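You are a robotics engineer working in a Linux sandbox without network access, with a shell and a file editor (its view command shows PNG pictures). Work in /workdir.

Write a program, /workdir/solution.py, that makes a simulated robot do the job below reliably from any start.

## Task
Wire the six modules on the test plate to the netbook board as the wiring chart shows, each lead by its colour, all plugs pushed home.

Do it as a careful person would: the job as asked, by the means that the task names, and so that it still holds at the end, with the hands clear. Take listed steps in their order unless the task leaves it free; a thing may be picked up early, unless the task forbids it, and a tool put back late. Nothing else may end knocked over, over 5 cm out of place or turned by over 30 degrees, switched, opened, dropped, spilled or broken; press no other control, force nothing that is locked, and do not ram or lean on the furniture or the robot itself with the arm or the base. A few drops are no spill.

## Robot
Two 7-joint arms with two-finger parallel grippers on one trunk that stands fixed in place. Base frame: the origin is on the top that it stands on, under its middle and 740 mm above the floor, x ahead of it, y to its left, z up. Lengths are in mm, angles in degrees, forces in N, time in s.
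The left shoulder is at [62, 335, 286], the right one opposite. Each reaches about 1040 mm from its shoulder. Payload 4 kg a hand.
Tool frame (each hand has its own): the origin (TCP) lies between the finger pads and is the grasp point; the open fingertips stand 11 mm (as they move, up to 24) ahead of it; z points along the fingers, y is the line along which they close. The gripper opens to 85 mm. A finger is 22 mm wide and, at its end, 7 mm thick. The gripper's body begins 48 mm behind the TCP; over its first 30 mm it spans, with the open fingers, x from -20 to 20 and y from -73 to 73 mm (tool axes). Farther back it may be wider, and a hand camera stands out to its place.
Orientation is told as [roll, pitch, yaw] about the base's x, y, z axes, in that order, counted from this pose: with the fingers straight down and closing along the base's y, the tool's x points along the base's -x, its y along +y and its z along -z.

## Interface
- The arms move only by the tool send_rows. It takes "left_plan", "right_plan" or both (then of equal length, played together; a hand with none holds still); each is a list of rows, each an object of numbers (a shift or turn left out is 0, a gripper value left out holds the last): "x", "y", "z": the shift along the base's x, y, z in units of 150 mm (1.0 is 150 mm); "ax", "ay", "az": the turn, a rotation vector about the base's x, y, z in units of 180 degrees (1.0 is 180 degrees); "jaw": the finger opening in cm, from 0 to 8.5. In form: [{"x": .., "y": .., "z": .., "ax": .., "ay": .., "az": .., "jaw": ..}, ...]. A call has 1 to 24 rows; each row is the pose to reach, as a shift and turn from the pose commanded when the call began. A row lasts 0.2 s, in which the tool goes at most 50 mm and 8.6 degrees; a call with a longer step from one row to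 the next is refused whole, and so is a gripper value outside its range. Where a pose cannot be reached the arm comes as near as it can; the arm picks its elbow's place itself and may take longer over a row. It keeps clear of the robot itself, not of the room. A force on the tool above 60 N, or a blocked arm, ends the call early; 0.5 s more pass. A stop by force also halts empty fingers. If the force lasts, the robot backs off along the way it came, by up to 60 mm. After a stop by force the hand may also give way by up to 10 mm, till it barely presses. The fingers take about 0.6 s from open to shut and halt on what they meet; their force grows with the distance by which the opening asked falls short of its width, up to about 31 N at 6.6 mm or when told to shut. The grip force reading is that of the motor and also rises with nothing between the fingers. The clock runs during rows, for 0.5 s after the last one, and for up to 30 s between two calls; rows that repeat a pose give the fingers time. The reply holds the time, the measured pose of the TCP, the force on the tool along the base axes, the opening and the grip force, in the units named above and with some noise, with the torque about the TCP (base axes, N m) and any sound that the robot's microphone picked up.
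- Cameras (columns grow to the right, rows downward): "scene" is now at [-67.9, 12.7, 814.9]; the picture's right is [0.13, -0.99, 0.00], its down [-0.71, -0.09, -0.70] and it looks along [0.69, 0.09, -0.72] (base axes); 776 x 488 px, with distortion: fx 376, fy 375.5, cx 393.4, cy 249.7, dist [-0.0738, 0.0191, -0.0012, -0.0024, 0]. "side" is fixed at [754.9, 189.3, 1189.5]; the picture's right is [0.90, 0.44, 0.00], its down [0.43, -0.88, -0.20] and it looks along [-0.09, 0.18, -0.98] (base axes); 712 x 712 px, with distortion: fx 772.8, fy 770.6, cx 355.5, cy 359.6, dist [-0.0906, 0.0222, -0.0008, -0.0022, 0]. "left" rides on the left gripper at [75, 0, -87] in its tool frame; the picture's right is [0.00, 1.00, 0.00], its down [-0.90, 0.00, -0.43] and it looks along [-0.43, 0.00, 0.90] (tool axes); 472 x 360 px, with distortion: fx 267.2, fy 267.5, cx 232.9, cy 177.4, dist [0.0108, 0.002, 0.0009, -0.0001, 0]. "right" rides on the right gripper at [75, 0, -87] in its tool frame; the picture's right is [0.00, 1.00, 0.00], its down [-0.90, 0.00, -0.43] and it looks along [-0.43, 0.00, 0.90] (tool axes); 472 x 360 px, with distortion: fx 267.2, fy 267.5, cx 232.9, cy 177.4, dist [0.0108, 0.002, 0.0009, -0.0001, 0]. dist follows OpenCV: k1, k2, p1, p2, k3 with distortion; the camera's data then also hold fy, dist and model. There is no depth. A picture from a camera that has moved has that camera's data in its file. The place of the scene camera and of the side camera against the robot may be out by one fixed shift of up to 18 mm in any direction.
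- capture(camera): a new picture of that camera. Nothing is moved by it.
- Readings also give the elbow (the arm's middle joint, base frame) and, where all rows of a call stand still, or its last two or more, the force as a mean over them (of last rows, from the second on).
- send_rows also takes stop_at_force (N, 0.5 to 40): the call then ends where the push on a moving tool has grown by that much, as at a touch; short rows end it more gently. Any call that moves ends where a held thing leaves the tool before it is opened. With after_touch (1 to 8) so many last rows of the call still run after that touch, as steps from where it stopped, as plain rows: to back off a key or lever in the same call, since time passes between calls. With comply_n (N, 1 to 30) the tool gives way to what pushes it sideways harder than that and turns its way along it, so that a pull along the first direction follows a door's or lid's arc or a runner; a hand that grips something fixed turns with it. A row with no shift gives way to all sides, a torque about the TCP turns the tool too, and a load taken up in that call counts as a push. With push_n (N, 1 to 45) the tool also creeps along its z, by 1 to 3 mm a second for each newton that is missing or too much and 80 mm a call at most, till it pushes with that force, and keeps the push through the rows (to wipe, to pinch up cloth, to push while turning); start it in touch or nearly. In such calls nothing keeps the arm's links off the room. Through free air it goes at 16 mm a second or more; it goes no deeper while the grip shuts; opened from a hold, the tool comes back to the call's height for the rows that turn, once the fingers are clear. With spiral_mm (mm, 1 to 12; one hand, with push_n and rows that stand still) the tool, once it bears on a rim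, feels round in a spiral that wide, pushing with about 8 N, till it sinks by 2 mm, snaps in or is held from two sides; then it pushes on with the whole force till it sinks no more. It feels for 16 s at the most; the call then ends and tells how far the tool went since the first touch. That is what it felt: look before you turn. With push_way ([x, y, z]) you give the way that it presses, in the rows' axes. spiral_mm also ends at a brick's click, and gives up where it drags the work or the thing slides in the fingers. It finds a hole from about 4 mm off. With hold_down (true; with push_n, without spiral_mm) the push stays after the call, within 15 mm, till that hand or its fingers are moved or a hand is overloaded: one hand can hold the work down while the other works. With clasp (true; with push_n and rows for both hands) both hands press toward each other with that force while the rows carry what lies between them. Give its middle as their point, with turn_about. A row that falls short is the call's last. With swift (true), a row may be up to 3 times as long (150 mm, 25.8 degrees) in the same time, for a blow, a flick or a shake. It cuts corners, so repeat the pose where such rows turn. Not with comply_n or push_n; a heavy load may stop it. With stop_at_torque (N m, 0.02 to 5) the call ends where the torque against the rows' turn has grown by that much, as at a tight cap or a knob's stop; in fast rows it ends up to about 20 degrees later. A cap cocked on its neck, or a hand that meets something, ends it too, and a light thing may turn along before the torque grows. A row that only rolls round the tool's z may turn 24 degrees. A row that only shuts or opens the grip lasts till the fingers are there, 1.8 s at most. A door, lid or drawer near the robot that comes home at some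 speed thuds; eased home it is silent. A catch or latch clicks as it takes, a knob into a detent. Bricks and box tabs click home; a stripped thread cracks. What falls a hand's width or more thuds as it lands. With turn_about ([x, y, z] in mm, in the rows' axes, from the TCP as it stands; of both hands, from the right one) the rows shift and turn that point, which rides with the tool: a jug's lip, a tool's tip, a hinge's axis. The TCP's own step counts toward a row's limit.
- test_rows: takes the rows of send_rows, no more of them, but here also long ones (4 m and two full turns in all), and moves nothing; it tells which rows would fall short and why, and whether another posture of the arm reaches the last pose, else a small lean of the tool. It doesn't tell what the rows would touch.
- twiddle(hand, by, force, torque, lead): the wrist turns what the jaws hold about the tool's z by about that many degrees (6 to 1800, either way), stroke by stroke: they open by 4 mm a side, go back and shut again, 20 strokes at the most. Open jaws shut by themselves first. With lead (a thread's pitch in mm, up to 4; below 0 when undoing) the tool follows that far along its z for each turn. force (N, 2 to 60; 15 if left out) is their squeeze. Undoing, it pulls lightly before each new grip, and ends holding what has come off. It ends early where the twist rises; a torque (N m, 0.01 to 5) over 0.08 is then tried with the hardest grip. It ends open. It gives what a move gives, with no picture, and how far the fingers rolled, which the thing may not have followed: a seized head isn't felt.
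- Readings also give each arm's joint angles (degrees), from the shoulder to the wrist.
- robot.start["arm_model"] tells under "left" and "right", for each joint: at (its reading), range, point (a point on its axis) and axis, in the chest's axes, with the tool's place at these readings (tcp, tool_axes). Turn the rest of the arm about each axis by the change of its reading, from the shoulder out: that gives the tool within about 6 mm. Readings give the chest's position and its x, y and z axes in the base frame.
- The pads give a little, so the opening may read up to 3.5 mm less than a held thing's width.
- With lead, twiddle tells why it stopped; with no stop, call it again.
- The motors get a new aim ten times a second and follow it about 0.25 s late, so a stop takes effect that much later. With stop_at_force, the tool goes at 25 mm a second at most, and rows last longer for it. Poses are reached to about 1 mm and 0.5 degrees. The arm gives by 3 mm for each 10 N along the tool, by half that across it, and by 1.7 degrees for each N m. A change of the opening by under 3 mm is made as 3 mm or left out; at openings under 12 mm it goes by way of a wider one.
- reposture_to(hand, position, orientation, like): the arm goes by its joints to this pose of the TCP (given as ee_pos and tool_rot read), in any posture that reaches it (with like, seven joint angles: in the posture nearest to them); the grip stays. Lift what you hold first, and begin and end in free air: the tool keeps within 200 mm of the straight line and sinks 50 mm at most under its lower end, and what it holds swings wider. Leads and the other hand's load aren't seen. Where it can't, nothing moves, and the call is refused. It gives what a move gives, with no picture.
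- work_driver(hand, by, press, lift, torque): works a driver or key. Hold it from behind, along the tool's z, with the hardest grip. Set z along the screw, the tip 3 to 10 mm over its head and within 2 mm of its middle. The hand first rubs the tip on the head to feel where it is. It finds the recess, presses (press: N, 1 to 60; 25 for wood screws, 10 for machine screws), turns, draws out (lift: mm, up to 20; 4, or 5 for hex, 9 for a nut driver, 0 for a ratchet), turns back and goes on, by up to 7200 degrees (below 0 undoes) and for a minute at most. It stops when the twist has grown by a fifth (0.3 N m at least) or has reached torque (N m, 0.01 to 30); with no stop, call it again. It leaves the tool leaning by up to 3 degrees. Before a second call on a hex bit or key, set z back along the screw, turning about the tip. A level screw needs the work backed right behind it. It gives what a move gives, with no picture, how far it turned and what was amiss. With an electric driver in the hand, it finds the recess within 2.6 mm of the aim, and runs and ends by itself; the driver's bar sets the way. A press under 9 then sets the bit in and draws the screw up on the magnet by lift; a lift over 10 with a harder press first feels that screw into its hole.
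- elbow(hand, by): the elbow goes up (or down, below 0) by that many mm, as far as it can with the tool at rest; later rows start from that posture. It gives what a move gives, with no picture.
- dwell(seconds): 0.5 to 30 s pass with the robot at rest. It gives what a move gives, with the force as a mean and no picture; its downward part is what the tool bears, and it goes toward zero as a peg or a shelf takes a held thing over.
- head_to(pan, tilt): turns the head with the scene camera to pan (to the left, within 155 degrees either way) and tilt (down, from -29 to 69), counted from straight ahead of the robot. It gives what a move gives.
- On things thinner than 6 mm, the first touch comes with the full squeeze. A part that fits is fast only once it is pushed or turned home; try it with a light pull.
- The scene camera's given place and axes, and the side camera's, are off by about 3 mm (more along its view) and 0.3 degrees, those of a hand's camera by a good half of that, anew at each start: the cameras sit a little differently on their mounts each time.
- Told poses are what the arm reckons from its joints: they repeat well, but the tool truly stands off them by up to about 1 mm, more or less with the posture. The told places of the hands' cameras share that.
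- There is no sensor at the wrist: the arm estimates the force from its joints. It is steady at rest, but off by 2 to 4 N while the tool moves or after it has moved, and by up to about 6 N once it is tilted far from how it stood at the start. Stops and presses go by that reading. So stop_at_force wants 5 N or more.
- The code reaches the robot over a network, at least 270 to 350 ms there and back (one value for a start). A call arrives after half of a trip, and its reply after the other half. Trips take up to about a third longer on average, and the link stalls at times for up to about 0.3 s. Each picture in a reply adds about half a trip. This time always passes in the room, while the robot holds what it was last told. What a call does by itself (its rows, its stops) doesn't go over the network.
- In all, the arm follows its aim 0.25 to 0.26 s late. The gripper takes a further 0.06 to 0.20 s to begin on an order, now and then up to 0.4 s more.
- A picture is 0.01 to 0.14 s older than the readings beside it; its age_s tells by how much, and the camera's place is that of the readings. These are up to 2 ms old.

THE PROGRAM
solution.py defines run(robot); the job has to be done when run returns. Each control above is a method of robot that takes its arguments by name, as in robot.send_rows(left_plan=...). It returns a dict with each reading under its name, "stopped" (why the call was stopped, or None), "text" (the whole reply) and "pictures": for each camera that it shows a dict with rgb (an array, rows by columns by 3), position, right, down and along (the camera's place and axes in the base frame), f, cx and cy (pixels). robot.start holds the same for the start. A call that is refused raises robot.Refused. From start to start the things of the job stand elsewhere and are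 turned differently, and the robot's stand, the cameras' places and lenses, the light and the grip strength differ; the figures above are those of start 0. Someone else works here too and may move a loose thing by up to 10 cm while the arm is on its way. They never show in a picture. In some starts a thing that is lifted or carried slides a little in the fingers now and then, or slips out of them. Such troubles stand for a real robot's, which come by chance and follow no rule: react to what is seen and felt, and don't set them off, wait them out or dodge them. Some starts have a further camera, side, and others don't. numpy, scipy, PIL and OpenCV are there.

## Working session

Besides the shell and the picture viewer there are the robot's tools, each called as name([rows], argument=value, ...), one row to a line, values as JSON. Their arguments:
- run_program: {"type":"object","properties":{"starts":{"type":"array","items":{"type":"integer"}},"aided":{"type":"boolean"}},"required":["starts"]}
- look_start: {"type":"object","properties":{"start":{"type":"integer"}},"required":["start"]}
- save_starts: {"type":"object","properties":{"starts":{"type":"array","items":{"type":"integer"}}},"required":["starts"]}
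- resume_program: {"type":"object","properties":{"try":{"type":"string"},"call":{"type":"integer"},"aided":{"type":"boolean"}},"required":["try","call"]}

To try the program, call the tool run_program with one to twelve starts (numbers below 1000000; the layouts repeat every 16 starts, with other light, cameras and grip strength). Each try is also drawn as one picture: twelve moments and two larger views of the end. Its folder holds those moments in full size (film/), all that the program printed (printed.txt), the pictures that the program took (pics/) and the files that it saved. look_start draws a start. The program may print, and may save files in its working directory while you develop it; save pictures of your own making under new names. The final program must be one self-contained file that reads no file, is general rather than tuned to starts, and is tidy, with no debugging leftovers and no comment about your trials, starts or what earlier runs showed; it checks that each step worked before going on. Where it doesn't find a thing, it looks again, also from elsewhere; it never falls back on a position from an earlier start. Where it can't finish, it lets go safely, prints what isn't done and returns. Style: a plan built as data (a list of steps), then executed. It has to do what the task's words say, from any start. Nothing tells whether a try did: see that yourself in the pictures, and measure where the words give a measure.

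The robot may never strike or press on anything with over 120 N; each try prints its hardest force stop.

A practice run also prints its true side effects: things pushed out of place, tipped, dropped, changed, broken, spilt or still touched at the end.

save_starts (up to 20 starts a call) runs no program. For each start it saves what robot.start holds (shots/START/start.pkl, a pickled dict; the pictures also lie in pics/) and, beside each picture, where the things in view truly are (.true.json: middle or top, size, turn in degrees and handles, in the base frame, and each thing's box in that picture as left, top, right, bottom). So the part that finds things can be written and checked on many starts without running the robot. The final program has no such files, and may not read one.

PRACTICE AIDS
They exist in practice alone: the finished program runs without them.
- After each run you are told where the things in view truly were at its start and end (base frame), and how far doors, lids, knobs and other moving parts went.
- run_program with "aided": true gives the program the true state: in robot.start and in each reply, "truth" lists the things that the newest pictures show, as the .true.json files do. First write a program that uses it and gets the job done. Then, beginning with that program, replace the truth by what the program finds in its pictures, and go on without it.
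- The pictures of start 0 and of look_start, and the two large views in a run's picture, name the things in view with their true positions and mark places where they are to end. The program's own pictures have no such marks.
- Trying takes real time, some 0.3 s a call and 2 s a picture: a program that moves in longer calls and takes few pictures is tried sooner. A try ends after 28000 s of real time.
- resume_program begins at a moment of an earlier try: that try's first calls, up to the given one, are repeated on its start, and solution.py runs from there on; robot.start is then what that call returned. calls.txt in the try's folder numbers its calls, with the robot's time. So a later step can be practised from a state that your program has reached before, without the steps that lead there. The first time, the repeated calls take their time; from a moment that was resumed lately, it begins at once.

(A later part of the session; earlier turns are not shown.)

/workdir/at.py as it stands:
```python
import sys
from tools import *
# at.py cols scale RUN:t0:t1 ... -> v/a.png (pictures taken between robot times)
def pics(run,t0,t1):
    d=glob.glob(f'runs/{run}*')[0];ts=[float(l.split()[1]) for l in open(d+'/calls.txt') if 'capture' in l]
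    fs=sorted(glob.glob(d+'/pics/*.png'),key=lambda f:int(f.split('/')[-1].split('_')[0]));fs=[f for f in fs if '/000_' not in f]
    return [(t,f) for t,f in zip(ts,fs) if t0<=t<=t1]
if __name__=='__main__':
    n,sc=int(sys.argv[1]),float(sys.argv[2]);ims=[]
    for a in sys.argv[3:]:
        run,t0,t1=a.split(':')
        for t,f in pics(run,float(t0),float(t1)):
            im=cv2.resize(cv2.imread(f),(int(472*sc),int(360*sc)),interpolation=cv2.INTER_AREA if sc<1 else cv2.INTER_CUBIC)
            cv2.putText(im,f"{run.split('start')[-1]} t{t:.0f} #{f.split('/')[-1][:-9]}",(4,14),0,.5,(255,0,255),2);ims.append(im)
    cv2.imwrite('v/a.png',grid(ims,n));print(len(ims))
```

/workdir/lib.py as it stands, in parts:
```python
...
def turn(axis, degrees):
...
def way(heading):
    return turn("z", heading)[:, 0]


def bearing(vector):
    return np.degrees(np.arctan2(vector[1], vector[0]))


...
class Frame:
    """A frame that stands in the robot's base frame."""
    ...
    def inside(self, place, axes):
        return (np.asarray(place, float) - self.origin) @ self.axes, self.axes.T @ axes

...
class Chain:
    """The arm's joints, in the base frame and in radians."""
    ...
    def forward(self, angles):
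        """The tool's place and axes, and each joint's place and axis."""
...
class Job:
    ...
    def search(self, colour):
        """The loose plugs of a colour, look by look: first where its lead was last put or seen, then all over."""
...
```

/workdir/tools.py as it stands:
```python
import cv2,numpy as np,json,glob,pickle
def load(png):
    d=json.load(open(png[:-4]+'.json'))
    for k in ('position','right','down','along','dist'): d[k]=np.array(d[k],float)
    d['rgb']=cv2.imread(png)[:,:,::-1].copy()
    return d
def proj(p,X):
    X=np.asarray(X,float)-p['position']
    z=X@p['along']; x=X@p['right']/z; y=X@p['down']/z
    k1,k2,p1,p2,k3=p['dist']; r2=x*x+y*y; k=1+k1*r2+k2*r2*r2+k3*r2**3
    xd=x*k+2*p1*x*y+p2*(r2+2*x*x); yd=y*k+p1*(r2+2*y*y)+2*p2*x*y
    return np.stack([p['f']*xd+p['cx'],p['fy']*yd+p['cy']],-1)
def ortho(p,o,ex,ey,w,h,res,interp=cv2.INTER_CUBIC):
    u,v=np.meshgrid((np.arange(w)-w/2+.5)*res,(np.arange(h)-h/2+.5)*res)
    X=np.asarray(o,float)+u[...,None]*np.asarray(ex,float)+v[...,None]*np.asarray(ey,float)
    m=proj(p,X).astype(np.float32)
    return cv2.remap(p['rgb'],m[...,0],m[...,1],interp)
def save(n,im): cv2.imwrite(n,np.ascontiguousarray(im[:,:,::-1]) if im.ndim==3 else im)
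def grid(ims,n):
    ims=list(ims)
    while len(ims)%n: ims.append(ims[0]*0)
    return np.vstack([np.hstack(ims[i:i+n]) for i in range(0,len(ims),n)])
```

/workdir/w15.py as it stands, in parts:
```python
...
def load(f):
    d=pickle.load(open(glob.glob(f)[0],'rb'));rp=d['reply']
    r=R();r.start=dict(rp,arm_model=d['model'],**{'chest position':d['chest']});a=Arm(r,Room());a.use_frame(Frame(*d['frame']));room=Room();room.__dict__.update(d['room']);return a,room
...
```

```bash
cd /workdir; awk '/wire the green/{f=1} f' runs/042_start539/log.txt | head -70 | cut -c1-190
```

```text
== wire the green lead 609.4
   fit 2 green [-229.1  206.6    5.5] [78.8  0.  -4.6] 0.104
   grip at [-229.  207.    6.] h 259 slant 32 jaw 25 t 677.0
   carry to [-217.  -62.  226.] 225
   insert Entry(socket='SPEAKER', heading=225) t 734.5 gap 10.8
   push 12.7 [-0. -1. 11.] [-100.3    0.2] True True
   fit 2 green [-275.2  -78.4    5.9] [-168.5    3.2    1.4] 0.099
   grip at [-275.  -78.    6.] h 12 slant 50 jaw 25 t 775.1
   insert Entry(socket='E', heading=60) t 803.5 gap 10.8
   push 13.5 [-1. -0. 40.] [-31.8 -57.5] True False
   caught? True
   push 18.2 [-1.  1. 41.] [-32.6 -58.6] True False
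   push 13.4 [-1.  0. 39.] [-32.1 -58. ] True False
Trying to wire the green lead: the plug does not go home
TROUBLE 927.4 insert < h < second_end < wire < carry_out [-261.  -76.   80.] 12 -40 gap 20.8
   fit 2 green [-249.5  -77.1   13.7] [168.2  25.5  10. ] 0.132
   grip at [-249.  -77.   14.] h -2 slant 44 jaw 29 t 963.9
Trying to wire the green lead: the plug is not in the fingers
TROUBLE 977.2 check_hold < close_on < grasp < h < second_end < wire [-246.  -77.   37.] -2 -21 gap 15.7
   fit 2 green [-248.5  -79.2   13.4] [171.8  20.6  -0.1] 0.161
   grip at [-249.  -79.   13.] h 2 slant 38 jaw 29 t 1016.7
Trying to wire the green lead: the plug is not in the fingers
TROUBLE 1029.3 check_hold < close_on < grasp < h < second_end < wire [-242.  -79.   35.] 2 -31 gap 15.7
   fit 1 green [-245.   -82.3   14. ] [170.5   0.7  -0.6] 0.132
   fit 1 green [-98.    1.5  14. ] [55.4  0.3  4.4] 0.393
   lay anew
t=1092.5 [-83.    4.  103.8] h195 l32 e[-0.1 -0.6  0.2] f[ 1.  1. -1.] g14.9 q567[-40  89 -25] sw21  heard: pop
Trying to wire the green lead: the plug is not in the fingers
TROUBLE 1092.5 check_hold < unplug < lay_anew < h < second_end < wire [-83.   5. 104.] 195 32 gap 14.9
   fit 2 green [-218.9  -84.8   11.8] [161.5  29.9  12.4] 0.089
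   grip at [-219.  -85.   12.] h -8 slant 32 jaw 29 t 1141.5
   carry to [-211.  -74.  223.] 225
t=1181.6 [-108.3 -150.8  324.9] h2 l-3 e[0. 0. 0.] f[-0.  2.  1.] g0.0 q567[-14 103 126] sw10 stopped in row 10 (left hand): the held thing left the tool; the commanded pose is now the measu
Trying to wire the green lead: stopped in row 10 (left hand): the held thing left the tool; the commanded pose is now the measured one
TROUBLE 1182.9 halt < go < go < go < steer < steer [-108. -151.  325.] 2 -3 gap 0.0
   fit 1 green [-26.8  76.1  14. ] [-181.7   -0.6   -0.2] 0.617
   fit 1 green [ -88.8 -171.4   14. ] [-137.8   -0.     0.9] 0.118
   fit 2 green [ -89.5 -172.8   11.1] [-134.2    8.4   23.8] 0.118
   grip at [ -89. -173.   10.] h 36 slant 32 jaw 29 t 1267.0
Trying to wire the green lead: the plug is not in the fingers
TROUBLE 1294.0 check_hold < close_on < grasp < h < first_end < wire [ -78. -165.   28.] 36 -51 gap 15.7
   fit 1 green [25.9 75.7 14.1] [13.9  0.1  0.1] 0.81
   fit 1 green [24.3 75.  14. ] [13.2 -0.6 -0.9] 0.816
   fit 1 green [-100.4   -3.2   14. ] [35.4  3.5 -2. ] 0.601
   fit 1 green [ -89.7 -170.7   14. ] [-140.5   -0.5   -0.4] 0.113
   fit 2 green [ -90.1 -171.5   10.7] [-137.2   12.9   22.1] 0.134
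   grip at [ -90. -171.    9.] h 43 slant 32 jaw 25 t 1375.4
Trying to wire the green lead: the plug is not in the fingers
TROUBLE 1398.5 check_hold < close_on < grasp < h < first_end < wire [ -81. -163.   28.] 43 -49 gap 15.1
   fit 1 green [25.1 75.8 14.1] [14.3  0.2 -0. ] 0.802
   fit 1 green [-23.9  75.8  14.1] [167.8  -0.3  -0.7] 0.764
   fit 1 green [ -88.9 -170.6   14. ] [-140.3   -0.3   -0.8] 0.154
   fit 1 green [-17.8  72.1  14. ] [135.7  -0.3   0.4] 0.921
Trying to wire the green lead: no plug of the lead is seen where it can be gripped
TROUBLE 1479.7 first_end < wire < carry_out [ 72. -69. 204.] 129 -20 gap 85.3
== wire the red lead 1486.9
   fit 2 red [ 289.4 -124.5    6.7] [-89.3  -0.3   4.9] 0.085
   grip at [ 289. -124.    6.] h 111 slant 32 jaw 33 t 1527.0
   carry to [227. -33. 222.] 0
   insert Entry(socket='CHARGER', heading=0) t 1584.1 gap 11.1
   push 9.4 [ 0. -0. 12.] [100.7 -72.1] True True
   fit 2 red [291.3 -33.    6.6] [21.1  4.2 -0.3] 0.058
   grip at [291. -33.   6.] h 201 slant 38 jaw 25 t 1633.7
   insert Entry(socket='B', heading=210) t 1660.5 gap 10.8
   push 8.7 [ 0.  1. 16.] [31.7 57.8] True True
== wire the yellow lead 1687.0
   fit 2 yellow [-194.3  173.7    8. ] [89.4 -1.  -2.2] 0.078
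   grip at [-194.  174.    6.] h 269 slant 32 jaw 25 t 1723.4
   carry to [241.  87. 222.] 300
   insert Entry(socket='FAN', heading=300) t 1763.1 gap 10.8
```

```bash
cd /workdir && sed -n 20,100p runs/042_start546/log.txt | cut -c1-200
```

```text
   fit 2 blue [225.9 -76.9   5.6] [-77.1   1.2   1.7] 0.047
   fit 2 blue [225.6 -75.9   6.6] [-77.9  -0.8  84.9] 0.375
   grip at [226. -77.   4.] h 113 slant 32 jaw 35 t 287.8
   carry to [ 31. 117. 221.] 90
   insert Entry(socket='C', heading=90) t 335.0 gap 16.8
   push 1.6 [-1.  0. 17.] [-31.8  -0.2] False False
   push 1.2 [-1.  0. 15.] [-29.7  -1.4] False False
   push 1.3 [-1.  1. 15.] [-32.1  -0.1] False False
   push 1.4 [-2.  1. 19.] [-29.8  -1.4] False False
   push 10.0 [-0.  1. 14.] [-31.5   2.1] True True
t=395.7 [-33.1 -58.1 106.3] h90 l38 e[0. 0. 0.] f[-2.  2. -2.] g26.8 q567[ -2 118  44] sw21  left hand out of reach, approached as far as the arm can: row 5 (row 5: joint 6 at its end (1 is at the sho
Trying to wire the blue lead: the arm fell short
TROUBLE 397.0 halt < go < go < go < withdraw < insert [-33. -58. 106.] 90 38 gap 26.8
t=399.2 [-33.1 -58.7 112.5] h90 l37 e[0. 0. 0.] f[-1.  1. -2.] g26.8 q567[ -1 117  44] sw22  left hand out of reach, approached as far as the arm can: row 1 (row 1: joint 6 at its end (1 is at the sho
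   fit 2 blue [ 36.6 178.4   5.3] [56.2  0.9 -3.5] 0.031
   fit 2 blue [ 36.2 177.8   5.5] [ 57.3 -10.8  86.6] 0.356
   grip at [ 37. 178.   4.] h 236 slant 38 jaw 31 t 417.6
   insert Entry(socket='TOUCHPAD', heading=270) t 445.5 gap 16.8
   push 0.9 [-1.  2. 14.] [-100.2  -71.5] False False
   push 1.2 [-1.  1. 14.] [-100.6  -71.8] False False
   push 1.5 [-1. -1. 14.] [-99.5 -75. ] False False
t=499.0 [-104.1  -28.7   34.4] h270 l36 e[0. 0. 0.] f[-0. -1.  2.] g16.8 q567[-98  54 -36] sw24 stopped in row 2 (left hand): the force on the tool passed its limit at 60 N (the readings are from afte
t=502.2 [-99.5 -52.7 108. ] h270 l38 e[ 0.5 -0.9 -0.6] f[-0. -1. -2.] g16.8 q567[-88  53 -49] sw22  stops so far: 1, the hardest at 60 N
t=503.6 [-99.2 -51.9 125.9] h270 l38 e[ 0.8 -0.1 -0.1] f[-0. -0. -3.] g16.8 q567[-85  53 -53] sw21  stops so far: 1, the hardest at 60 N
t=509.0 [  2.2  95.4 135.2] h236 l-31 e[ 0.2 -0.3 -0.1] f[-0. -0.  1.] g16.8 q567[-16  58 -82] sw45  stops so far: 1, the hardest at 60 N
t=514.2 [ 19.5 141.6  74.7] h236 l-52 e[0.4 0.2 0.1] f[ 1. -1. -1.] g16.8 q567[  18   52 -117] sw35  stops so far: 1, the hardest at 60 N
t=516.3 [ 27.3 165.2  27.6] h236 l-52 e[-0.3  0.3 -0. ] f[0. 0. 0.] g16.8 q567[  17   45 -119] sw37  stops so far: 1, the hardest at 60 N
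t=518.5 [ 27.1 165.2  27.7] h236 l-52 e[-0.4  0.3  0.1] f[0. 0. 0.] g26.8 q567[  17   45 -119] sw37  stops so far: 1, the hardest at 60 N
t=520.4 [ 27.2 164.5  77.4] h236 l-52 e[-0.4 -0.5 -0.2] f[-2.  1. -2.] g26.8 q567[  20   48 -117] sw35  stops so far: 1, the hardest at 60 N
Trying to wire the blue lead: the plug does not go home
TROUBLE 520.4 insert < h < second_end < wire < carry_out [ 28. 165.  78.] 236 -52 gap 26.8
t=521.6 [ 27.3 164.5  77.3] h236 l-52 e[-0.3 -0.4 -0.3] f[-2.  1. -2.] g26.8 q567[  20   48 -117] sw35  stops so far: 1, the hardest at 60 N
t=523.7 [ 10.  138.6 132.8] h236 l-52 e[ 0.  -0.1  0.6] f[ 1.  1. -2.] g26.8 q567[  20   56 -114] sw34  stops so far: 1, the hardest at 60 N
t=526.8 [-30.   -0.  259.6] h225 l0 e[-0.  -0.  -0.4] f[-1. -1. -0.] g26.8 q567[-13  79 -76] sw13  stops so far: 1, the hardest at 60 N
t=530.5 [  1.7 107.9 194.4] h259 l-20 e[ 0.4 -0.3  0.3] f[ 1.  1. -0.] g85.2 q567[ -12   75 -100] sw32  stops so far: 1, the hardest at 60 N
t=534.0 [-29.2 173.5 137. ] h205 l-25 e[-0.3 -0.1  0.4] f[ 2.  0. -1.] g85.2 q567[  7  26 -65] sw19  stops so far: 1, the hardest at 60 N
t=536.2 [-28.3 103.5 136.4] h205 l-25 e[-0.2 -0.2 -0.2] f[ 1.  1. -1.] g85.2 q567[  4  34 -70] sw21  stops so far: 1, the hardest at 60 N
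   fit 2 blue [ 15.9 155.    7.8] [  0.1  -0.1 -11.2] 0.283
   fit 2 blue [ 13.8 155.4  14. ] [-0.4 11.8 89.2] 0.043
   grip at [ 14. 155.  13.] h 180 slant 50 jaw 23 t 536.2
t=550.1 [-71.8 256.1 163.1] h192 l-18 e[-0.7  0.5  0. ] f[0. 0. 0.] g23.6 q567[  4  26 -34] sw8  stops so far: 1, the hardest at 60 N
t=554.8 [-48.9 241.2 161.5] h168 l-26 e[0.3 0.  0.5] f[-0. -1. -1.] g23.6 q567[-31  12  27] sw8  stops so far: 1, the hardest at 60 N
t=565.3 [  4.2 155.1  65.2] h180 l-30 e[ 0.1 -0.3  0.6] f[-0. -1.  0.] g23.6 q567[-150    6  115] sw19  stops so far: 1, the hardest at 60 N
t=566.8 [  4.  155.6  38.5] h180 l-30 e[-0.   0.2 -0.2] f[ 0. -2.  1.] g23.6 q567[-151   11  114] sw22  stops so far: 1, the hardest at 60 N
t=568.2 [  4.3 155.4  35.2] h180 l-30 e[ 0.3 -0.1  0.6] f[-0. -2.  2.] g23.6 q567[-151   12  113] sw22  stops so far: 1, the hardest at 60 N
t=569.6 [  3.5 155.7  33.9] h180 l-30 e[-0.2  0.1 -0.2] f[ 0. -1. -0.] g23.6 q567[-151   12  113] sw22  stops so far: 1, the hardest at 60 N
t=571.0 [  3.9 155.2  35.2] h180 l-30 e[-0.3 -0.2  0.4] f[-1. -1. -1.] g23.6 q567[-151   12  113] sw22  stops so far: 1, the hardest at 60 N
t=572.4 [  3.8 155.5  34. ] h180 l-30 e[-0.5 -0.3 -0.3] f[-1. -1. -0.] g23.6 q567[-151   12  113] sw22  stops so far: 1, the hardest at 60 N
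t=574.7 [  3.8 155.4  34.1] h180 l-30 e[-0.6 -0.4 -0.2] f[-0. -1.  0.] g9.2 q567[-151   12  113] sw22  stops so far: 1, the hardest at 60 N
t=576.5 [ -1.6 130.4  85.2] h180 l-30 e[ 0.  -0.7  0.6] f[ 2.  0. -1.] g9.2 q567[-148   -1  111] sw17  stops so far: 1, the hardest at 60 N
   LAX 1 576.5 [  14.   36.   30.  123. -148.   -1.  111.] to [-120.  -72.  123.] 0 50
t=587.4 [-26.5 -16.6 125. ] h127 l-38 e[ 0.  -0.4 -0.3] f[ 0. -2. -2.] g9.2 q567[-125   15  139] sw1  stops so far: 1, the hardest at 60 N
t=600.0 [-87.7 -41.1 161.3] h-0 l45 e[ 0.4 -0.4  0.3] f[ 1. -1.  0.] g9.2 q567[ -5  20 119] sw42  stops so far: 1, the hardest at 60 N
t=606.9 [-119.7  -72.1  122.9] h0 l50 e[-0.2 -0.1 -0.2] f[-0. -1. -1.] g8.8 q567[52 27 56] sw27  stops so far: 1, the hardest at 60 N
t=608.5 [-119.5  -71.8   84.3] h-0 l50 e[-0.   0.2  0.5] f[ 1.  1. -1.] g8.8 q567[53 23 50] sw30  stops so far: 1, the hardest at 60 N
   insert Entry(socket='TOUCHPAD', heading=0) t 608.5 gap 8.8
t=610.0 [-119.9  -71.6   77. ] h-0 l50 e[-0.3  0.4  0.2] f[ 0. -1.  0.] g8.8 q567[53 22 49] sw31  stops so far: 1, the hardest at 60 N
t=611.5 [-119.7  -72.    76.6] h-0 l50 e[-0.5  0.3  0.1] f[ 0. -1.  0.] g8.8 q567[53 22 49] sw31  stops so far: 1, the hardest at 60 N
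t=612.7 [-119.8  -72.    74.6] h-0 l50 e[-0.7  0.3  0.6] f[ 0. -0.  0.] g8.8 q567[53 22 49] sw31  stops so far: 1, the hardest at 60 N
t=614.0 [-119.7  -72.2   72. ] h-0 l50 e[-0.6  0.1  0.5] f[-0.  1.  0.] g8.8 q567[53 22 48] sw31  stops so far: 1, the hardest at 60 N
t=615.2 [-119.7  -72.1   69.2] h-0 l50 e[-0.5  0.2  0.2] f[ 2. -1. -1.] g8.8 q567[54 21 48] sw32  stops so far: 1, the hardest at 60 N
t=616.5 [-119.5  -72.1   67.1] h-0 l50 e[-0.4  0.2  0.6] f[ 0. -0. -0.] g8.8 q567[54 21 48] sw32  stops so far: 1, the hardest at 60 N
t=617.7 [-119.8  -72.    65. ] h-0 l50 e[-0.7  0.3  1. ] f[-0.  1.  3.] g8.8 q567[54 21 47] sw32  stops so far: 1, the hardest at 60 N
t=618.9 [-119.9  -72.    65. ] h-0 l50 e[-0.3 -0.4  3.5] f[-1.  0.  7.] g8.8 q567[54 20 47] sw32  stops so far: 1, the hardest at 60 N
t=620.2 [-120.2  -71.9   64.8] h0 l51 e[ 0.2 -0.9  5.8] f[-1.  0. 12.] g8.8 q567[54 20 46] sw33  stops so far: 1, the hardest at 60 N
t=621.5 [-120.4  -71.9   64.6] h0 l51 e[ 1.  -1.3  8.1] f[-1. -1. 15.] g8.8 q567[54 20 46] sw33  stops so far: 1, the hardest at 60 N
   push 0.8 [-2.  0. 15.] [-100.3  -72.1] False False
t=622.8 [-119.9  -72.    65. ] h0 l50 e[-0.4 -0.   3.5] f[-3.  2.  5.] g8.8 q567[54 21 47] sw32  stops so far: 1, the hardest at 60 N
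t=627.1 [-120.1  -73.    65. ] h-0 l50 e[-0.5 -1.   3.5] f[-0.  1.  4.] g8.8 q567[54 21 47] sw32  stops so far: 1, the hardest at 60 N
t=628.3 [-120.2  -72.9   64.9] h-0 l50 e[-0.4 -1.7  5.9] f[-2. -0. 10.] g8.8 q567[54 20 46] sw33  stops so far: 1, the hardest at 60 N
t=629.6 [-120.4  -72.8   64.7] h-0 l51 e[ 0.6 -2.   8.2] f[-1.  0. 14.] g8.8 q567[54 20 46] sw33  stops so far: 1, the hardest at 60 N
t=630.8 [-120.7  -72.4   64.7] h-0 l51 e[ 1.1 -2.1 10.7] f[-1. -0. 20.] g8.8 q567[54 20 45] sw34  stops so far: 1, the hardest at 60 N
   push 0.6 [-2.  0. 20.] [-100.4  -72.8] False False
t=632.5 [-121.8  -72.7   63.8] h-0 l53 e[-2.5 -0.7  3.3] f[-5.  0.  7.] g8.8 q567[54 20 44] sw36  stops so far: 1, the hardest at 60 N
t=636.7 [-120.4  -71.7   64.1] h-0 l53 e[-1.2  0.3  3.6] f[-2. -0.  6.] g8.8 q567[54 20 44] sw36  stops so far: 1, the hardest at 60 N
t=638.0 [-120.6  -71.7   63.9] h0 l53 e[0.2 0.1 5.9] f[-3.  0. 10.] g8.8 q567[54 20 44] sw36  stops so far: 1, the hardest at 60 N
t=639.2 [-120.9  -71.6   63.7] h0 l54 e[ 1.8 -0.2  8.2] f[-0. -3. 12.] g8.8 q567[54 19 43] sw37  stops so far: 1, the hardest at 60 N
t=640.5 [-121.1  -71.8   63.4] h0 l54 e[ 2.1  0.6 10.4] f[-3. -1. 18.] g8.8 q567[54 20 43] sw37  stops so far: 1, the hardest at 60 N
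   push 0.8 [-3.  0. 18.] [-99.  -71.9] False False
t=642.5 [-118.1  -71.7   66. ] h0 l48 e[1.7 0.3 4.4] f[ 1. -1.  6.] g8.8 q567[53 21 50] sw30  stops so far: 1, the hardest at 60 N
t=646.8 [-119.8  -72.2   64.2] h-0 l47 e[-0.  -0.2  2.6] f[-1. -0.  5.] g8.8 q567[53 21 51] sw29  stops so far: 1, the hardest at 60 N
```

```bash
cd /workdir && cat > rc.py <<'E'
# rc.py RUN_startS t0 t1 : recorded go calls (commanded end, model pose from joints after)
import sys,glob,pickle
from lib import *
np.set_printoptions(suppress=True)
def loadrec(r):
    m,ch,R=pickle.load(open(glob.glob(f'runs/{r}*/rec.pkl')[0],'rb'));return Chain({'arm_model':m,'chest position':ch}),R
F=Frame((624.49,394.13,-.2),turn('z',45.06))
def asp(pl,ax):
    pl,ax=F.inside(pl,ax);h=bearing(ax[:,1])-90;return f"{pl.round(1)} h{h%360:.0f} l{np.degrees(np.arctan2(ax[:,2]@way(h),-ax[2,2])):.1f}"
if __name__=='__main__':
    c,R=loadrec(sys.argv[1])
    for r in R:
        if float(sys.argv[2])<=r['t']<=float(sys.argv[3]): print(r['t'],len(r['poses']),'cmd',asp(*r['poses'][-1]),'got',asp(*c.forward(r['q1'])[:2]) if 'q1' in r else '',np.degrees(r.get('q1',r['q0'])).round())
E
python3 rc.py 042_start546 476 503; grep "t=499.0" runs/042_start546/log.txt; python3 at.py 3 1.0 042_start539:940:1145
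```

```text
479.7 2 cmd [-100.8  -49.1   61.2] h270 l35.1 got [-100.4  -49.1   65.8] h270 l35.5 [ 11.  45.  34. 115. -92.  52. -45.]
480.9 2 cmd [-101.1  -47.8   58.7] h270 l35.1 got [-100.6  -46.7   59.9] h270 l35.1 [ 11.  46.  34. 115. -93.  52. -44.]
482.2 2 cmd [-101.   -44.8   56.2] h270 l35.1 got [-100.   -45.8   59.9] h270 l35.6 [ 11.  46.  34. 115. -94.  52. -43.]
483.5 2 cmd [-101.1  -43.5   53.7] h270 l35.1 got [-100.2  -45.3   59. ] h270 l36.0 [ 10.  46.  34. 115. -94.  52. -43.]
484.7 2 cmd [-101.8  -42.5   51.2] h270 l35.1 got [-100.6  -45.5   59.2] h270 l36.2 [ 10.  46.  34. 115. -94.  52. -42.]
486.0 2 cmd [-102.1  -41.2   48.7] h270 l35.1 got [-100.8  -45.4   59. ] h270 l36.7 [ 10.  46.  34. 116. -95.  53. -41.]
487.2 2 cmd [-102.1  -40.8   46.2] h270 l35.1 got [-100.3  -45.    59.2] h270 l36.9 [ 10.  46.  34. 116. -96.  53. -40.]
488.6 2 cmd [-102.4  -39.9   43.7] h270 l35.1 got [-101.2  -44.6   58.4] h270 l37.0 [ 10.  46.  33. 116. -96.  53. -40.]
489.8 2 cmd [-103.   -38.3   41.2] h270 l35.1 got [-101.   -42.7   56. ] h270 l37.1 [  9.  47.  33. 117. -96.  53. -39.]
491.0 2 cmd [-103.1  -37.3   38.7] h270 l35.1 got [-100.2  -39.9   53.4] h270 l37.0 [  9.  47.  33. 117. -97.  53. -38.]
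492.2 2 cmd [-103.2  -35.6   36.2] h270 l35.1 got [-100.5  -37.9   50.9] h270 l37.0 [  9.  47.  33. 117. -97.  53. -38.]
493.5 2 cmd [-104.2  -33.1   33.7] h270 l35.1 got [-101.2  -38.5   50.9] h270 l37.5 [  9.  47.  33. 117. -98.  54. -37.]
494.8 2 cmd [-105.1  -33.2   31.2] h270 l35.1 got [-100.3  -37.6   50.1] h270 l37.5 [  8.  47.  33. 117. -98.  54. -36.]
496.0 2 cmd [-105.9  -32.    28.7] h270 l35.1 got [-100.7  -35.2   46.8] h270 l37.5 [  8.  48.  33. 118. -98.  54. -36.]
497.2 2 cmd [-107.   -30.8   26.2] h270 l35.1 got [-103.7  -28.2   34. ] h270 l35.6 [  9.  49.  34. 118. -98.  54. -36.]
499.0 12 cmd [-99.8 -51.3 108.1] h270 l37.9 got [-98.8 -51.7 107.5] h270 l37.8 [ 11.  40.  35. 114. -88.  53. -49.]
502.2 3 cmd [-99.8 -51.3 125.5] h270 l37.9 got [-98.8 -51.  125.1] h270 l37.7 [ 12.  38.  36. 114. -85.  53. -53.]
t=499.0 [-104.1  -28.7   34.4] h270 l36 e[0. 0. 0.] f[-0. -1.  2.] g16.8 q567[-98  54 -36] sw24 stopped in row 2 (left hand): the force on the tool passed its limit at 60 N (the readings are from after the stop); the commanded pose is now the measured one stops so far: 1, the hardest at 60 N stopped in row 2 (left hand): the force on the tool passed its limit at 60 N (the readings are from after the stop); the commanded pose is now the measured one
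13
```

View /workdir/v/a.png

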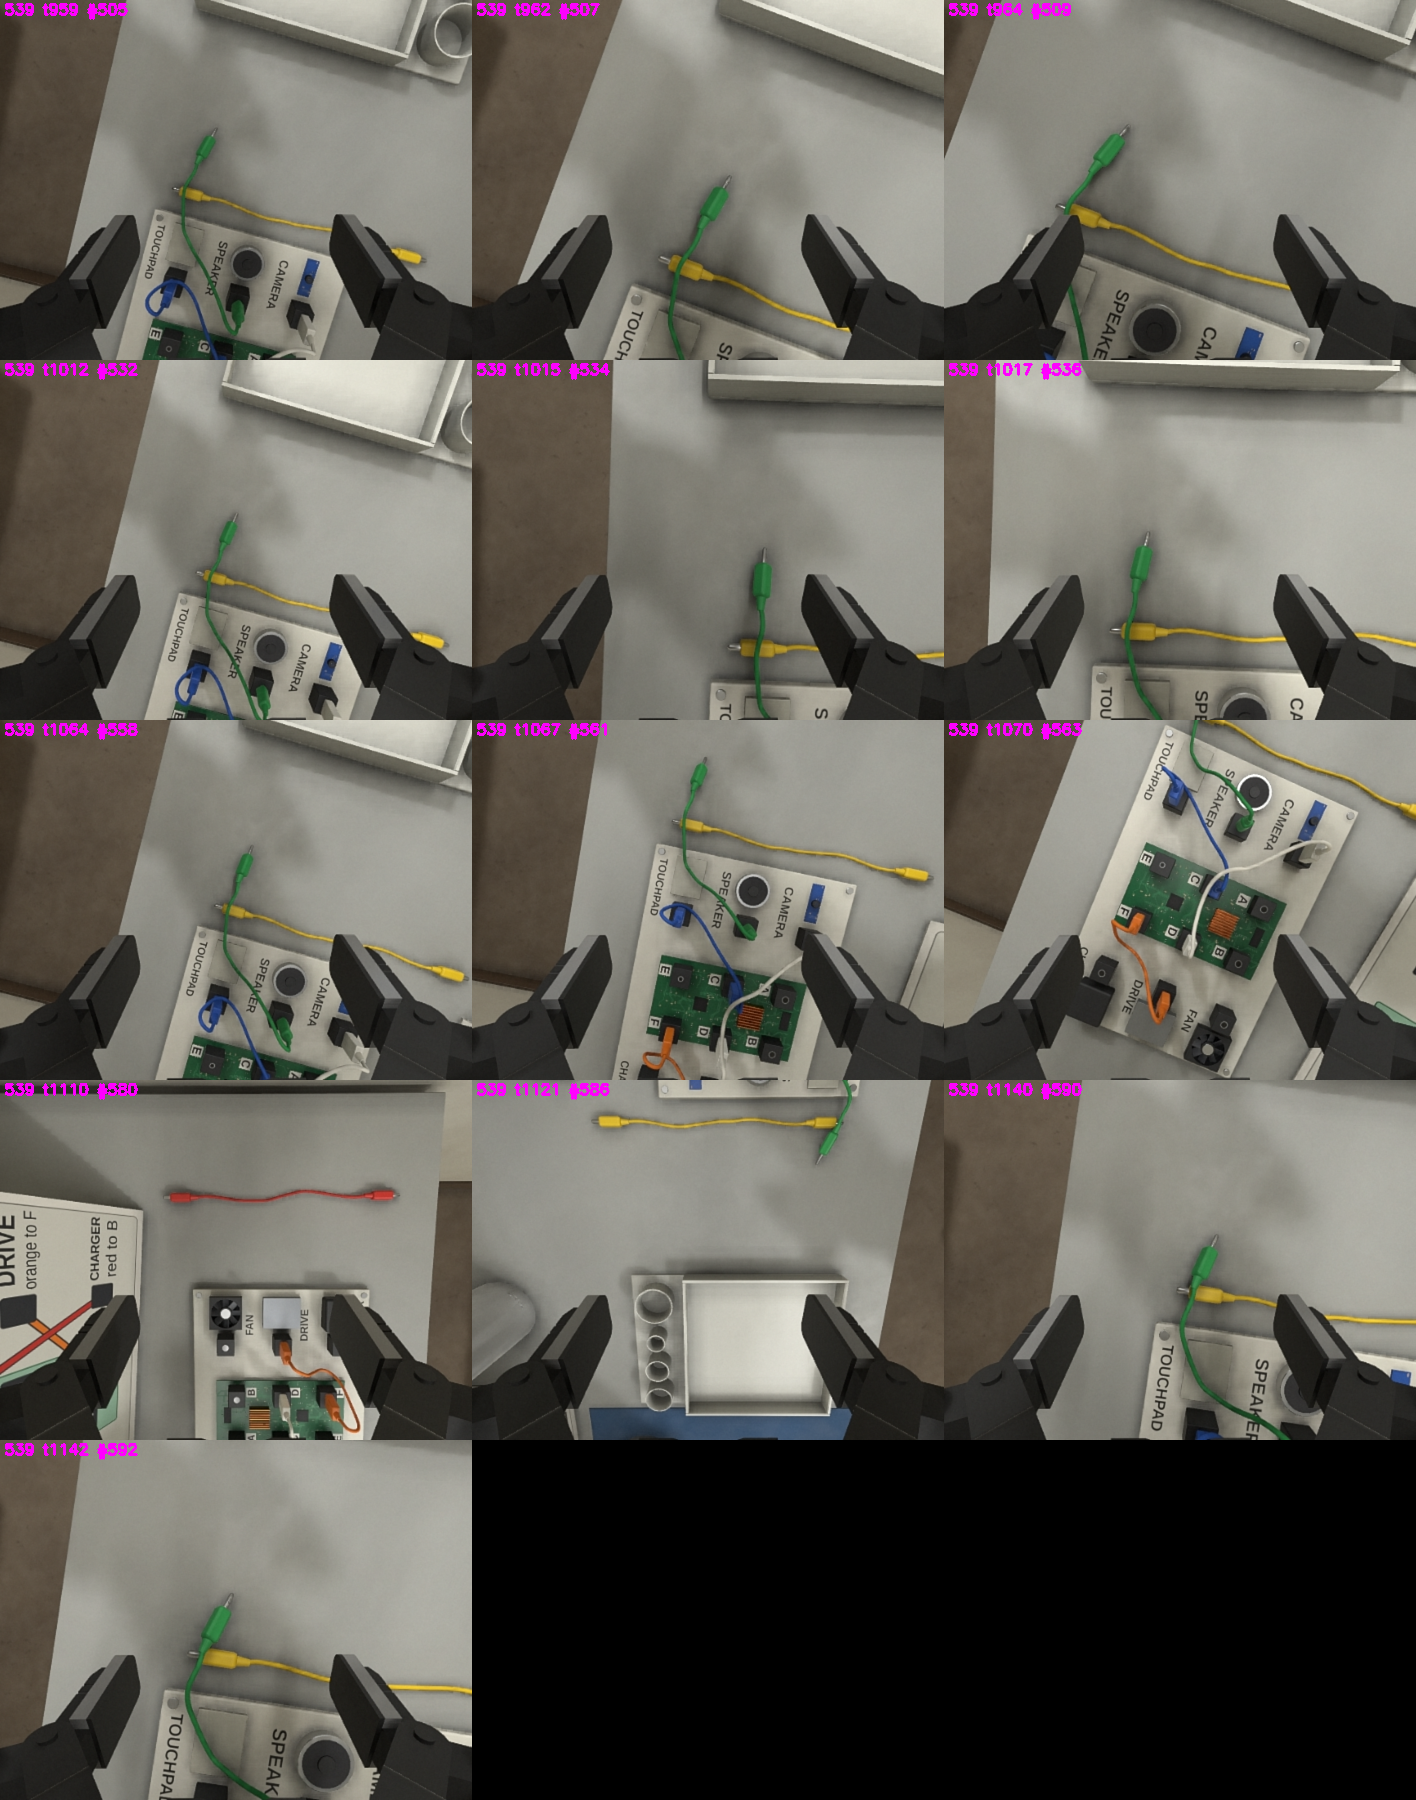

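```bash
cd /workdir && python3 rc.py 042_start539 803 880 | cut -c1-110 | awk '{print $1,$2,$3,$4,$5,$6,$7,$8,$9,$10,$11,$12,$13,$14,$15,$16,$17}' | head -60; python3 - <<'E'
import glob,re
for f in sorted(glob.glob('runs/04[12]_*/log.txt')+glob.glob('runs/038_*/log.txt')):
    L=[l for l in open(f) if l.startswith(('   push','   insert','   grip at','   caught'))]
    cur=None;out=[]
    for l in L:
        if 'grip at' in l: g=re.search(r'slant (\d+)',l).group(1)
        elif 'insert' in l: m=re.search(r"'(\w+)', heading=(\d+)\) t ([\d.]+) gap ([\d.]+)",l);cur=[m.groups(),g,[]];out.append(cur)
        elif 'push' in l: cur[2].append(l.split()[1]+('S' if l.strip().endswith('True True') else 'e' if l.strip().endswith('True False') else ''))
    for c in out:
        if len(c[2])>2 or not c[2] or not c[2][-1].endswith('S') or any('e' in x for x in c[2]): print(f[5:17],*c[0],'sl',c[1],*c[2])
E
```

```text
803.5 3 cmd [-42.3 -76.8 82.6] h60 l50.0 got [-41.4 -75.9 83.3] h60 l50.0 [28. 75. 27.
805.0 3 cmd [-42.7 -76.7 82. ] h60 l50.0 got [-41.7 -76.2 81.8] h60 l49.9 [28. 75.
806.5 3 cmd [-42.8 -76.9 82.8] h60 l50.0 got [-41.9 -76.1 82.9] h60 l49.9 [28. 75. 27.
807.9 3 cmd [-43.1 -76.9 82.3] h60 l50.0 got [-41.7 -76.2 81.8] h60 l49.9 [28. 75. 27.
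809.4 2 cmd [-43.1 -76.9 79.8] h60 l50.0 got [-42.5 -76.8 79.8] h60 l49.8 [28. 75. 27.
810.7 2 cmd [-43.1 -76.9 77.3] h60 l50.0 got [-43.1 -76.1 77.1] h60 l49.9 [28. 76. 26.
811.9 2 cmd [-43.1 -76.9 74.8] h60 l50.0 got [-42.6 -76.8 75. ] h60 l49.9 [28. 76.
813.2 2 cmd [-43.1 -76.9 72.3] h60 l50.0 got [-41.7 -75.8 73. ] h60 l50.0 [28. 76.
814.4 2 cmd [-43.1 -76.9 69.8] h60 l50.0 got [-42.6 -75.8 70.1] h60 l49.9 [28. 76. 26.
815.7 2 cmd [-43.1 -76.9 67.3] h60 l50.0 got [-42.3 -76.2 68.3] h60 l49.9 [28. 76. 26.
817.0 2 cmd [-43.1 -76.9 64.8] h60 l50.0 got [-42.5 -75.7 65.8] h60 l50.1 [28. 77. 26.
818.2 2 cmd [-41.4 -77.1 62.3] h60 l50.0 got [-42.6 -76.6 63.4] h60 l50.0 [28. 77. 26.
819.5 2 cmd [-40.7 -76.7 59.8] h60 l50.0 got [-41.9 -75.8 62.7] h60 l50.1 [28. 77. 26.
820.8 2 cmd [-41.3 -76.1 57.3] h60 l50.0 got [-42.3 -76. 61.8] h60 l50.1 [28. 77. 26.
822.0 2 cmd [-42. -75.8 54.8] h60 l50.0 got [-42.2 -76. 60. ] h60 l50.2 [28. 77.
823.3 2 cmd [-41.9 -75.6 52.3] h60 l50.0 got [-42.6 -76.2 60. ] h60 l50.3 [28. 78.
824.6 2 cmd [-42.1 -75.3 49.8] h60 l50.0 got [-43.1 -76.3 59.1] h60 l50.3 [28. 78. 26.
825.8 2 cmd [-42.5 -75.5 47.3] h60 l50.0 got [-42.5 -76.4 59.2] h60 l50.5 [28. 78. 26.
827.1 2 cmd [-43.4 -75.3 44.8] h60 l50.0 got [-42.8 -76.4 58.1] h60 l50.7 [28. 78. 26.
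828.4 2 cmd [-44. -75. 42.3] h60 l50.0 got [-42.7 -76.7 58.9] h60 l50.8 [28. 78. 26.
829.6 2 cmd [-44.1 -74.6 39.8] h60 l50.0 got [-42.9 -76.2 57.9] h60 l51.1 [28. 78. 27.
830.9 2 cmd [-44.8 -73.8 37.3] h60 l50.0 got [-43.2 -77.1 58.3] h60 l51.0 [29. 78. 27.
832.1 2 cmd [-44.9 -73.5 34.8] h60 l50.0 got [-42.7 -75.8 57.5] h60 l51.2 [29. 78. 27.
833.4 2 cmd [-45.2 -73.6 32.3] h60 l50.0 got [-43.3 -76.7 57.3] h60 l51.3 [29. 78. 27.
834.6 5 cmd [-43.3 -76.8 57.6] h60 l51.4 got [-42.3 -76.5 58.5] h60 l51.0 [28. 78. 26.
836.5 4 cmd [-46.8 -74.9 57.6] h60 l51.4 got [-43.1 -75.9 58.8] h60 l51.0 [29. 78. 26.
838.1 5 cmd [-39.8 -78.8 57.6] h60 l51.4 got [-42.6 -76.8 58.2] h60 l51.3 [28. 79. 26.
840.0 4 cmd [-43.3 -76.8 57.6] h60 l51.4 got [-42.6 -76.6 58.8] h60 l51.1 [28. 78. 26.
841.6 4 cmd [-43.3 -76.8 57.6] h60 l51.4 got [-42.6 -75.7 58.2] h60 l51.2 [28. 78. 26.
843.5 3 cmd [-42.4 -76.8 67.6] h60 l50.0 got [-42.5 -75.8 67.1] h60 l50.0 [28. 77. 26.
845.0 3 cmd [-42.5 -77.1 68. ] h60 l50.0 got [-42.5 -76.4 68.5] h60 l50.0 [28. 76.
846.4 3 cmd [-42.5 -77.3 67.3] h60 l50.0 got [-42.3 -76.4 67.4] h60 l50.0 [28. 77. 26.
847.9 3 cmd [-42.6 -77.7 68.1] h60 l50.0 got [-42.2 -76.4 68.3] h60 l50.1 [28. 77. 26.
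849.4 5 cmd [-42.6 -77.7 68.1] h60 l50.0 got [-42.7 -77.5 68. ] h60 l50.0 [28. 77.
851.6 2 cmd [-42.6 -77.7 65.6] h60 l50.0 got [-42.7 -77.6 68.4] h60 l50.2 [28. 77. 26.
852.9 2 cmd [-42.9 -77.6 63.1] h60 l50.0 got [-42.7 -77.7 67.6] h60 l50.4 [28. 77. 26.
854.2 2 cmd [-43.7 -77.2 60.6] h60 l50.0 got [-42.5 -77.3 67.8] h60 l50.4 [28. 77. 26.
855.4 2 cmd [-44.4 -77.3 58.1] h60 l50.0 got [-42.8 -77.4 67.6] h60 l50.7 [28. 77. 26.
856.7 2 cmd [-45.3 -77.3 55.6] h60 l50.0 got [-43.4 -77. 66.8] h60 l50.9 [28. 77. 26.
857.9 2 cmd [-46. -77.2 53.1] h60 l50.0 got [-43.3 -77.3 67.6] h60 l51.0 [28. 77. 26.
859.2 2 cmd [-46.3 -76.9 50.6] h60 l50.0 got [-43.5 -77.5 66.4] h60 l51.1 [28. 77. 26.
860.5 2 cmd [-46.9 -76.4 48.1] h60 l50.0 got [-44.3 -77.3 65.7] h60 l51.2 [28. 77. 26.
861.7 2 cmd [-47.7 -76.1 45.6] h60 l50.0 got [-43.9 -78.3 63.5] h60 l51.2 [29. 78. 26.
863.0 2 cmd [-47.8 -75.6 43.1] h60 l50.0 got [-44.4 -77.6 61.9] h60 l51.3 [29. 78. 26.
864.2 2 cmd [-47.9 -75.4 40.6] h60 l50.0 got [-44.2 -77.6 60.8] h60 l51.3 [29. 78. 26.
865.5 2 cmd [-48.1 -75.4 38.1] h60 l50.0 got [-43.4 -77.4 59.4] h60 l51.3 [29. 78. 26.
866.8 2 cmd [-48.9 -75. 35.6] h60 l50.0 got [-44.1 -77.5 58. ] h60 l51.4 [29. 78.
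868.1 2 cmd [-49. -74.2 33.1] h60 l50.0 got [-44.2 -77.5 57.5] h60 l51.5 [29. 78. 26.
869.3 2 cmd [-49.3 -74.3 30.6] h60 l50.0 got [-44.4 -77. 54.9] h60 l51.6 [29. 78. 26.
870.6 2 cmd [-49.4 -74. 28.1] h60 l50.0 got [-43.8 -77.2 53.1] h60 l51.6 [29. 78. 26.
871.8 2 cmd [-48.6 -74.1 25.6] h60 l50.0 got [-44.2 -77.7 52.9] h60 l51.6 [29. 79. 26.
873.1 5 cmd [-44.3 -78. 52.8] h60 l51.6 got [-44. -77.4 53.5] h60 l51.6 [28. 79. 26.
875.0 4 cmd [-44.3 -78. 52.8] h60 l51.6 got [-44.8 -76.9 53.5] h60 l51.5 [28. 79. 26.
876.8 4 cmd [-42.4 -76.8 67.6] h60 l50.0 got [-42.6 -75.8 67.9] h60 l50.1 [28. 76. 25.
878.5 3 cmd [-41.8 -77.6 67.8] h60 l50.0 got [-41.3 -76.1 67.2] h60 l50.1 [28. 77. 25.
880.0 3 cmd [-42. -77.4 68.2] h60 l50.0 got [-41.5 -76.1 68.4] h60 l50.1 [28. 77. 25.
038_start501 D 270 325.9 17.2 sl 32 -0.9 -0.8 8.4S
038_start505 CAMERA 180 368.5 8.8 sl 38 1.0 0.9 9.5S
038_start506 D 270 369.9 16.7 sl 32 -4.4 -4.0 -4.1 -3.7 -3.4 10.2e
038_start506 SPEAKER 225 1030.9 10.8 sl 32 5.0e 11.7S
038_start509 SPEAKER 225 662.3 10.8 sl 32 -0.0 0.0 13.8S
038_start509 E 60 751.0 10.8 sl 44 -1.2 -1.1 12.7S
038_start511 CAMERA 270 352.4 18.4 sl 38 1.3 3.6 3.7 9.9S
038_start511 E 60 752.4 10.8 sl 44 -0.2 -0.3 12.8S
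041_start525 D 270 306.3 16.7 sl 38 -0.1 -0.1 8.5S
041_start525 SPEAKER 225 726.5 10.9 sl 32 -1.2 -1.1 12.6S
041_start528 F 270 230.9 17.2 sl 38 1.7 1.8 1.9 2.2 2.7 7.5S
041_start529 CAMERA 180 393.8 8.8 sl 38 -0.7 -1.0 -1.3 -0.8 7.1S
041_start529 F 270 585.7 16.8 sl 38 -0.1 -0.1 8.8S
041_start530 CAMERA 90 496.4 16.7 sl 32 0.4 0.1 0.1 0.6 9.3S
041_start531 DRIVE 270 144.6 16.8 sl 44 0.5 0.5 0.6 1.0 1.0 2.7 1.7 13.5e
041_start531 F 0 405.5 9.2 sl 50 -0.2 -0.5 8.4S
041_start533 CAMERA 180 413.9 8.8 sl 38 2.2 2.2 10.9S
041_start534 C 90 137.9 16.6 sl 32 -1.7 -1.7 7.1S
042_start538 SPEAKER 225 856.9 10.9 sl 32 0.6 5.3e 13.3S
042_start539 E 60 803.5 10.8 sl 50 13.5e 18.2e 13.4e
042_start542 TOUCHPAD 270 226.4 17.5 sl 38 -3.0 -2.9 5.4S
042_start543 F 270 622.5 16.9 sl 38 0.3 0.3 9.6S
042_start544 CAMERA 90 464.9 16.8 sl 32 -2.1 -1.9 -2.0 -1.7 -1.3 -0.4 0.1 15.0e
042_start546 C 90 335.0 16.8 sl 32 1.6 1.2 1.3 1.4 10.0S
042_start546 TOUCHPAD 270 445.5 16.8 sl 38 0.9 1.2 1.5
042_start546 TOUCHPAD 0 608.5 8.8 sl 50 0.8 0.6 0.8 5.7e 4.5e 3.5e
042_start546 TOUCHPAD 270 1014.6 17.6 sl 50 -5.4 -5.4 -4.4 -3.7 -3.6 12.7e 9.0S
```

```bash
cd /workdir && cat > k5.py <<'E'
from rc import *
def sub(a,b,n):
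    for s in np.arange(1,n+1)/n:
        yield a[0]+(b[0]-a[0])*s, Rotation.from_rotvec(Rotation.from_matrix(b[1]@a[1].T).as_rotvec()*s).as_matrix()@a[1]
def predict(c,r,n=3,step=None):
    q=r['q0'];last=r['aim'];lo=999
    for p in r['poses']:
        for x in sub(last,p,n): q=(step or c.step)(q,*x);lo=min(lo,abs(np.degrees(q[5])))
        last=p
    return q,lo
if __name__=='__main__':
  out=[]
  for d in sorted(glob.glob('runs/042_*')):
    c,R=loadrec(d[5:])
    for r in R:
        if 'q1' in r and len(r['poses'])>=4 and abs(r['q1']-r['q0']).max()>.1:
            q,lo=predict(c,r);e=np.degrees(abs(q-r['q1']).max());out.append((d[5:],r,e,lo,q))
  pickle.dump(out,open('/tmp/k5.pkl','wb'))
  E=np.array([(o[2],o[3]) for o in out])
  for a,b in ((0,5),(5,10),(10,15),(15,25),(25,200)):
    m=(E[:,1]>=a)&(E[:,1]<b);print(a,b,m.sum(),np.percentile(E[m,0],[50,80,95,100]).round(1))
  for d,r,e,lo,q in sorted(out,key=lambda o:-o[2])[:22]: print(d[9:],r['t'],len(r['poses']),'lo',round(lo),np.degrees(r['q0']).round().astype(int),'->',np.degrees(r['q1']).round().astype(int),'model',np.degrees(q).round().astype(int))
E
OMP_NUM_THREADS=1 python3 k5.py; grep -h JAM runs/042_*/log.txt
```

```text
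0 5 30 [ 0.6  2.1 44.9 92.7]
5 10 7 [67.3 73.6 75.3 76. ]
10 15 21 [ 1.7  4.8 13.3 99.9]
15 25 106 [ 0.9  3.6 12.  19.2]
25 200 1752 [ 0.6  1.1  3.1 46. ]
539 534.9 10 lo 14 [  6  49  25  72 -64  33  63] -> [-25  70 -44  82 -49 -38  74] model [  16   64   33   84 -149   16  119]
545 406.4 4 lo 4 [  29   52   50   92  113  -25 -148] -> [   3   53   -2   98  135   28 -153] model [ 38  68  59 100  42 -25 -95]
545 398.1 4 lo 5 [   1   53   -4   98  134   30 -151] -> [  32   54   54   91  116  -26 -156] model [ -4  45  -9  90  62  24 -78]
543 217.5 5 lo 8 [  25   57   39  106 -150   35  126] -> [ -24   46  -36   95 -119  -22  136] model [ 15  42  27  97 -62  24  60]
545 403.3 4 lo 8 [   0   53   -7   98  133   31 -148] -> [  29   52   50   92  113  -25 -148] model [ -6  45 -12  90  63  22 -74]
543 224.1 5 lo 9 [  27   58   42  106 -149   36  124] -> [ -25   44  -35   97 -117  -23  131] model [ 15  41  29  98 -62  23  58]
537 553.9 15 lo 8 [  20   63   41   88 -140   20  106] -> [  -7   39   -4  100 -119  -17  101] model [ 26  47  49 101 -67  21  34]
539 1171.0 17 lo 80 [  7  55   4  68 -22  80 148] -> [ 14  47  15  32 -14 103 126] model [ 21  40  25  47 -14  96  80]
545 1112.4 19 lo 38 [ 93   7  65 115   4  59 -76] -> [ -5  38  -9  94 -27  42  89] model [ 10  38  14  95 -45  49 102]
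546 970.9 8 lo 25 [ 27  20  55 120 -36  28  27] -> [-30  26   0 127 -66  15  98] model [-13  27  22 128 -78  25 108]
536 1105.4 19 lo 38 [103  12  80 115  -2  60 -68] -> [ -2  37  -4  96 -32  43  93] model [ 12  38  19  96 -48  51 106]
540 427.7 18 lo 38 [ 93   7  64 115   4  59 -76] -> [ -5  38 -10  94 -25  38  78] model [  9  38  12  94 -44  44  93]
545 95.7 13 lo 30 [  6  52  54  56 -36  68 -10] -> [-36  58 -22  70 -49  25  89] model [-28  55  -4  70 -69  34  99]
537 1053.0 16 lo 32 [104  12  80 115  -2  59 -68] -> [  5  34  -5 103 -28  26  62] model [ 18  34  14 103 -48  32  78]
542 99.9 11 lo 30 [  6  52  54  56 -36  68 -10] -> [-31  52  -5  76 -44  23  68] model [-23  51  11  77 -63  30  80]
543 462.1 17 lo 26 [103  11  79 115  -2  59 -69] -> [ 11  29  -7 114 -33  19  64] model [ 25  29  13 114 -52  26  81]
539 422.4 17 lo 29 [ 94   8  66 115   3  59 -75] -> [  4  32 -10 109 -28  23  64] model [ 17  31   9 109 -47  29  81]
544 1230.5 14 lo 20 [104  11  80 115  -2  59 -68] -> [  7  27  -1 117 -32  16  50] model [ 19  27  15 117 -51  20  68]
539 2327.8 13 lo 31 [ 24  20  32 109   8  42 -61] -> [-43  24 -30 105  -6  41  56] model [-29  21 -11 105 -18  43  66]
539 1231.3 12 lo 31 [ 24  21  31 109   9  43 -61] -> [-40  22 -27 107  -6  39  47] model [-27  20  -9 108 -17  40  57]
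539 3670.8 12 lo 31 [ 24  20  31 109   9  42 -62] -> [-40  22 -27 107  -6  38  46] model [-27  20  -9 108 -17  40  57]
539 2998.5 12 lo 31 [ 23  20  31 109   9  42 -61] -> [-40  22 -27 107  -6  38  46] model [-27  20  -9 108 -17  40  57]
   JAM 563.3 [  20.   63.   41.   88. -140.   20.  107.]
   JAM 455.4 [  31.   41.   33.  128. -112.   49.  146.]
   JAM 224.1 [  27.   58.   42.  106. -149.   36.  124.]
   JAM 230.1 [  26.   58.   42.  106. -149.   36.  123.]
   JAM 1283.5 [ 50.  14.  72. 109. -40.  66.  93.]
   JAM 403.3 [   0.   53.   -7.   98.  133.   31. -148.]
   JAM 409.0 [   3.   53.   -2.   98.  135.   28. -153.]
```

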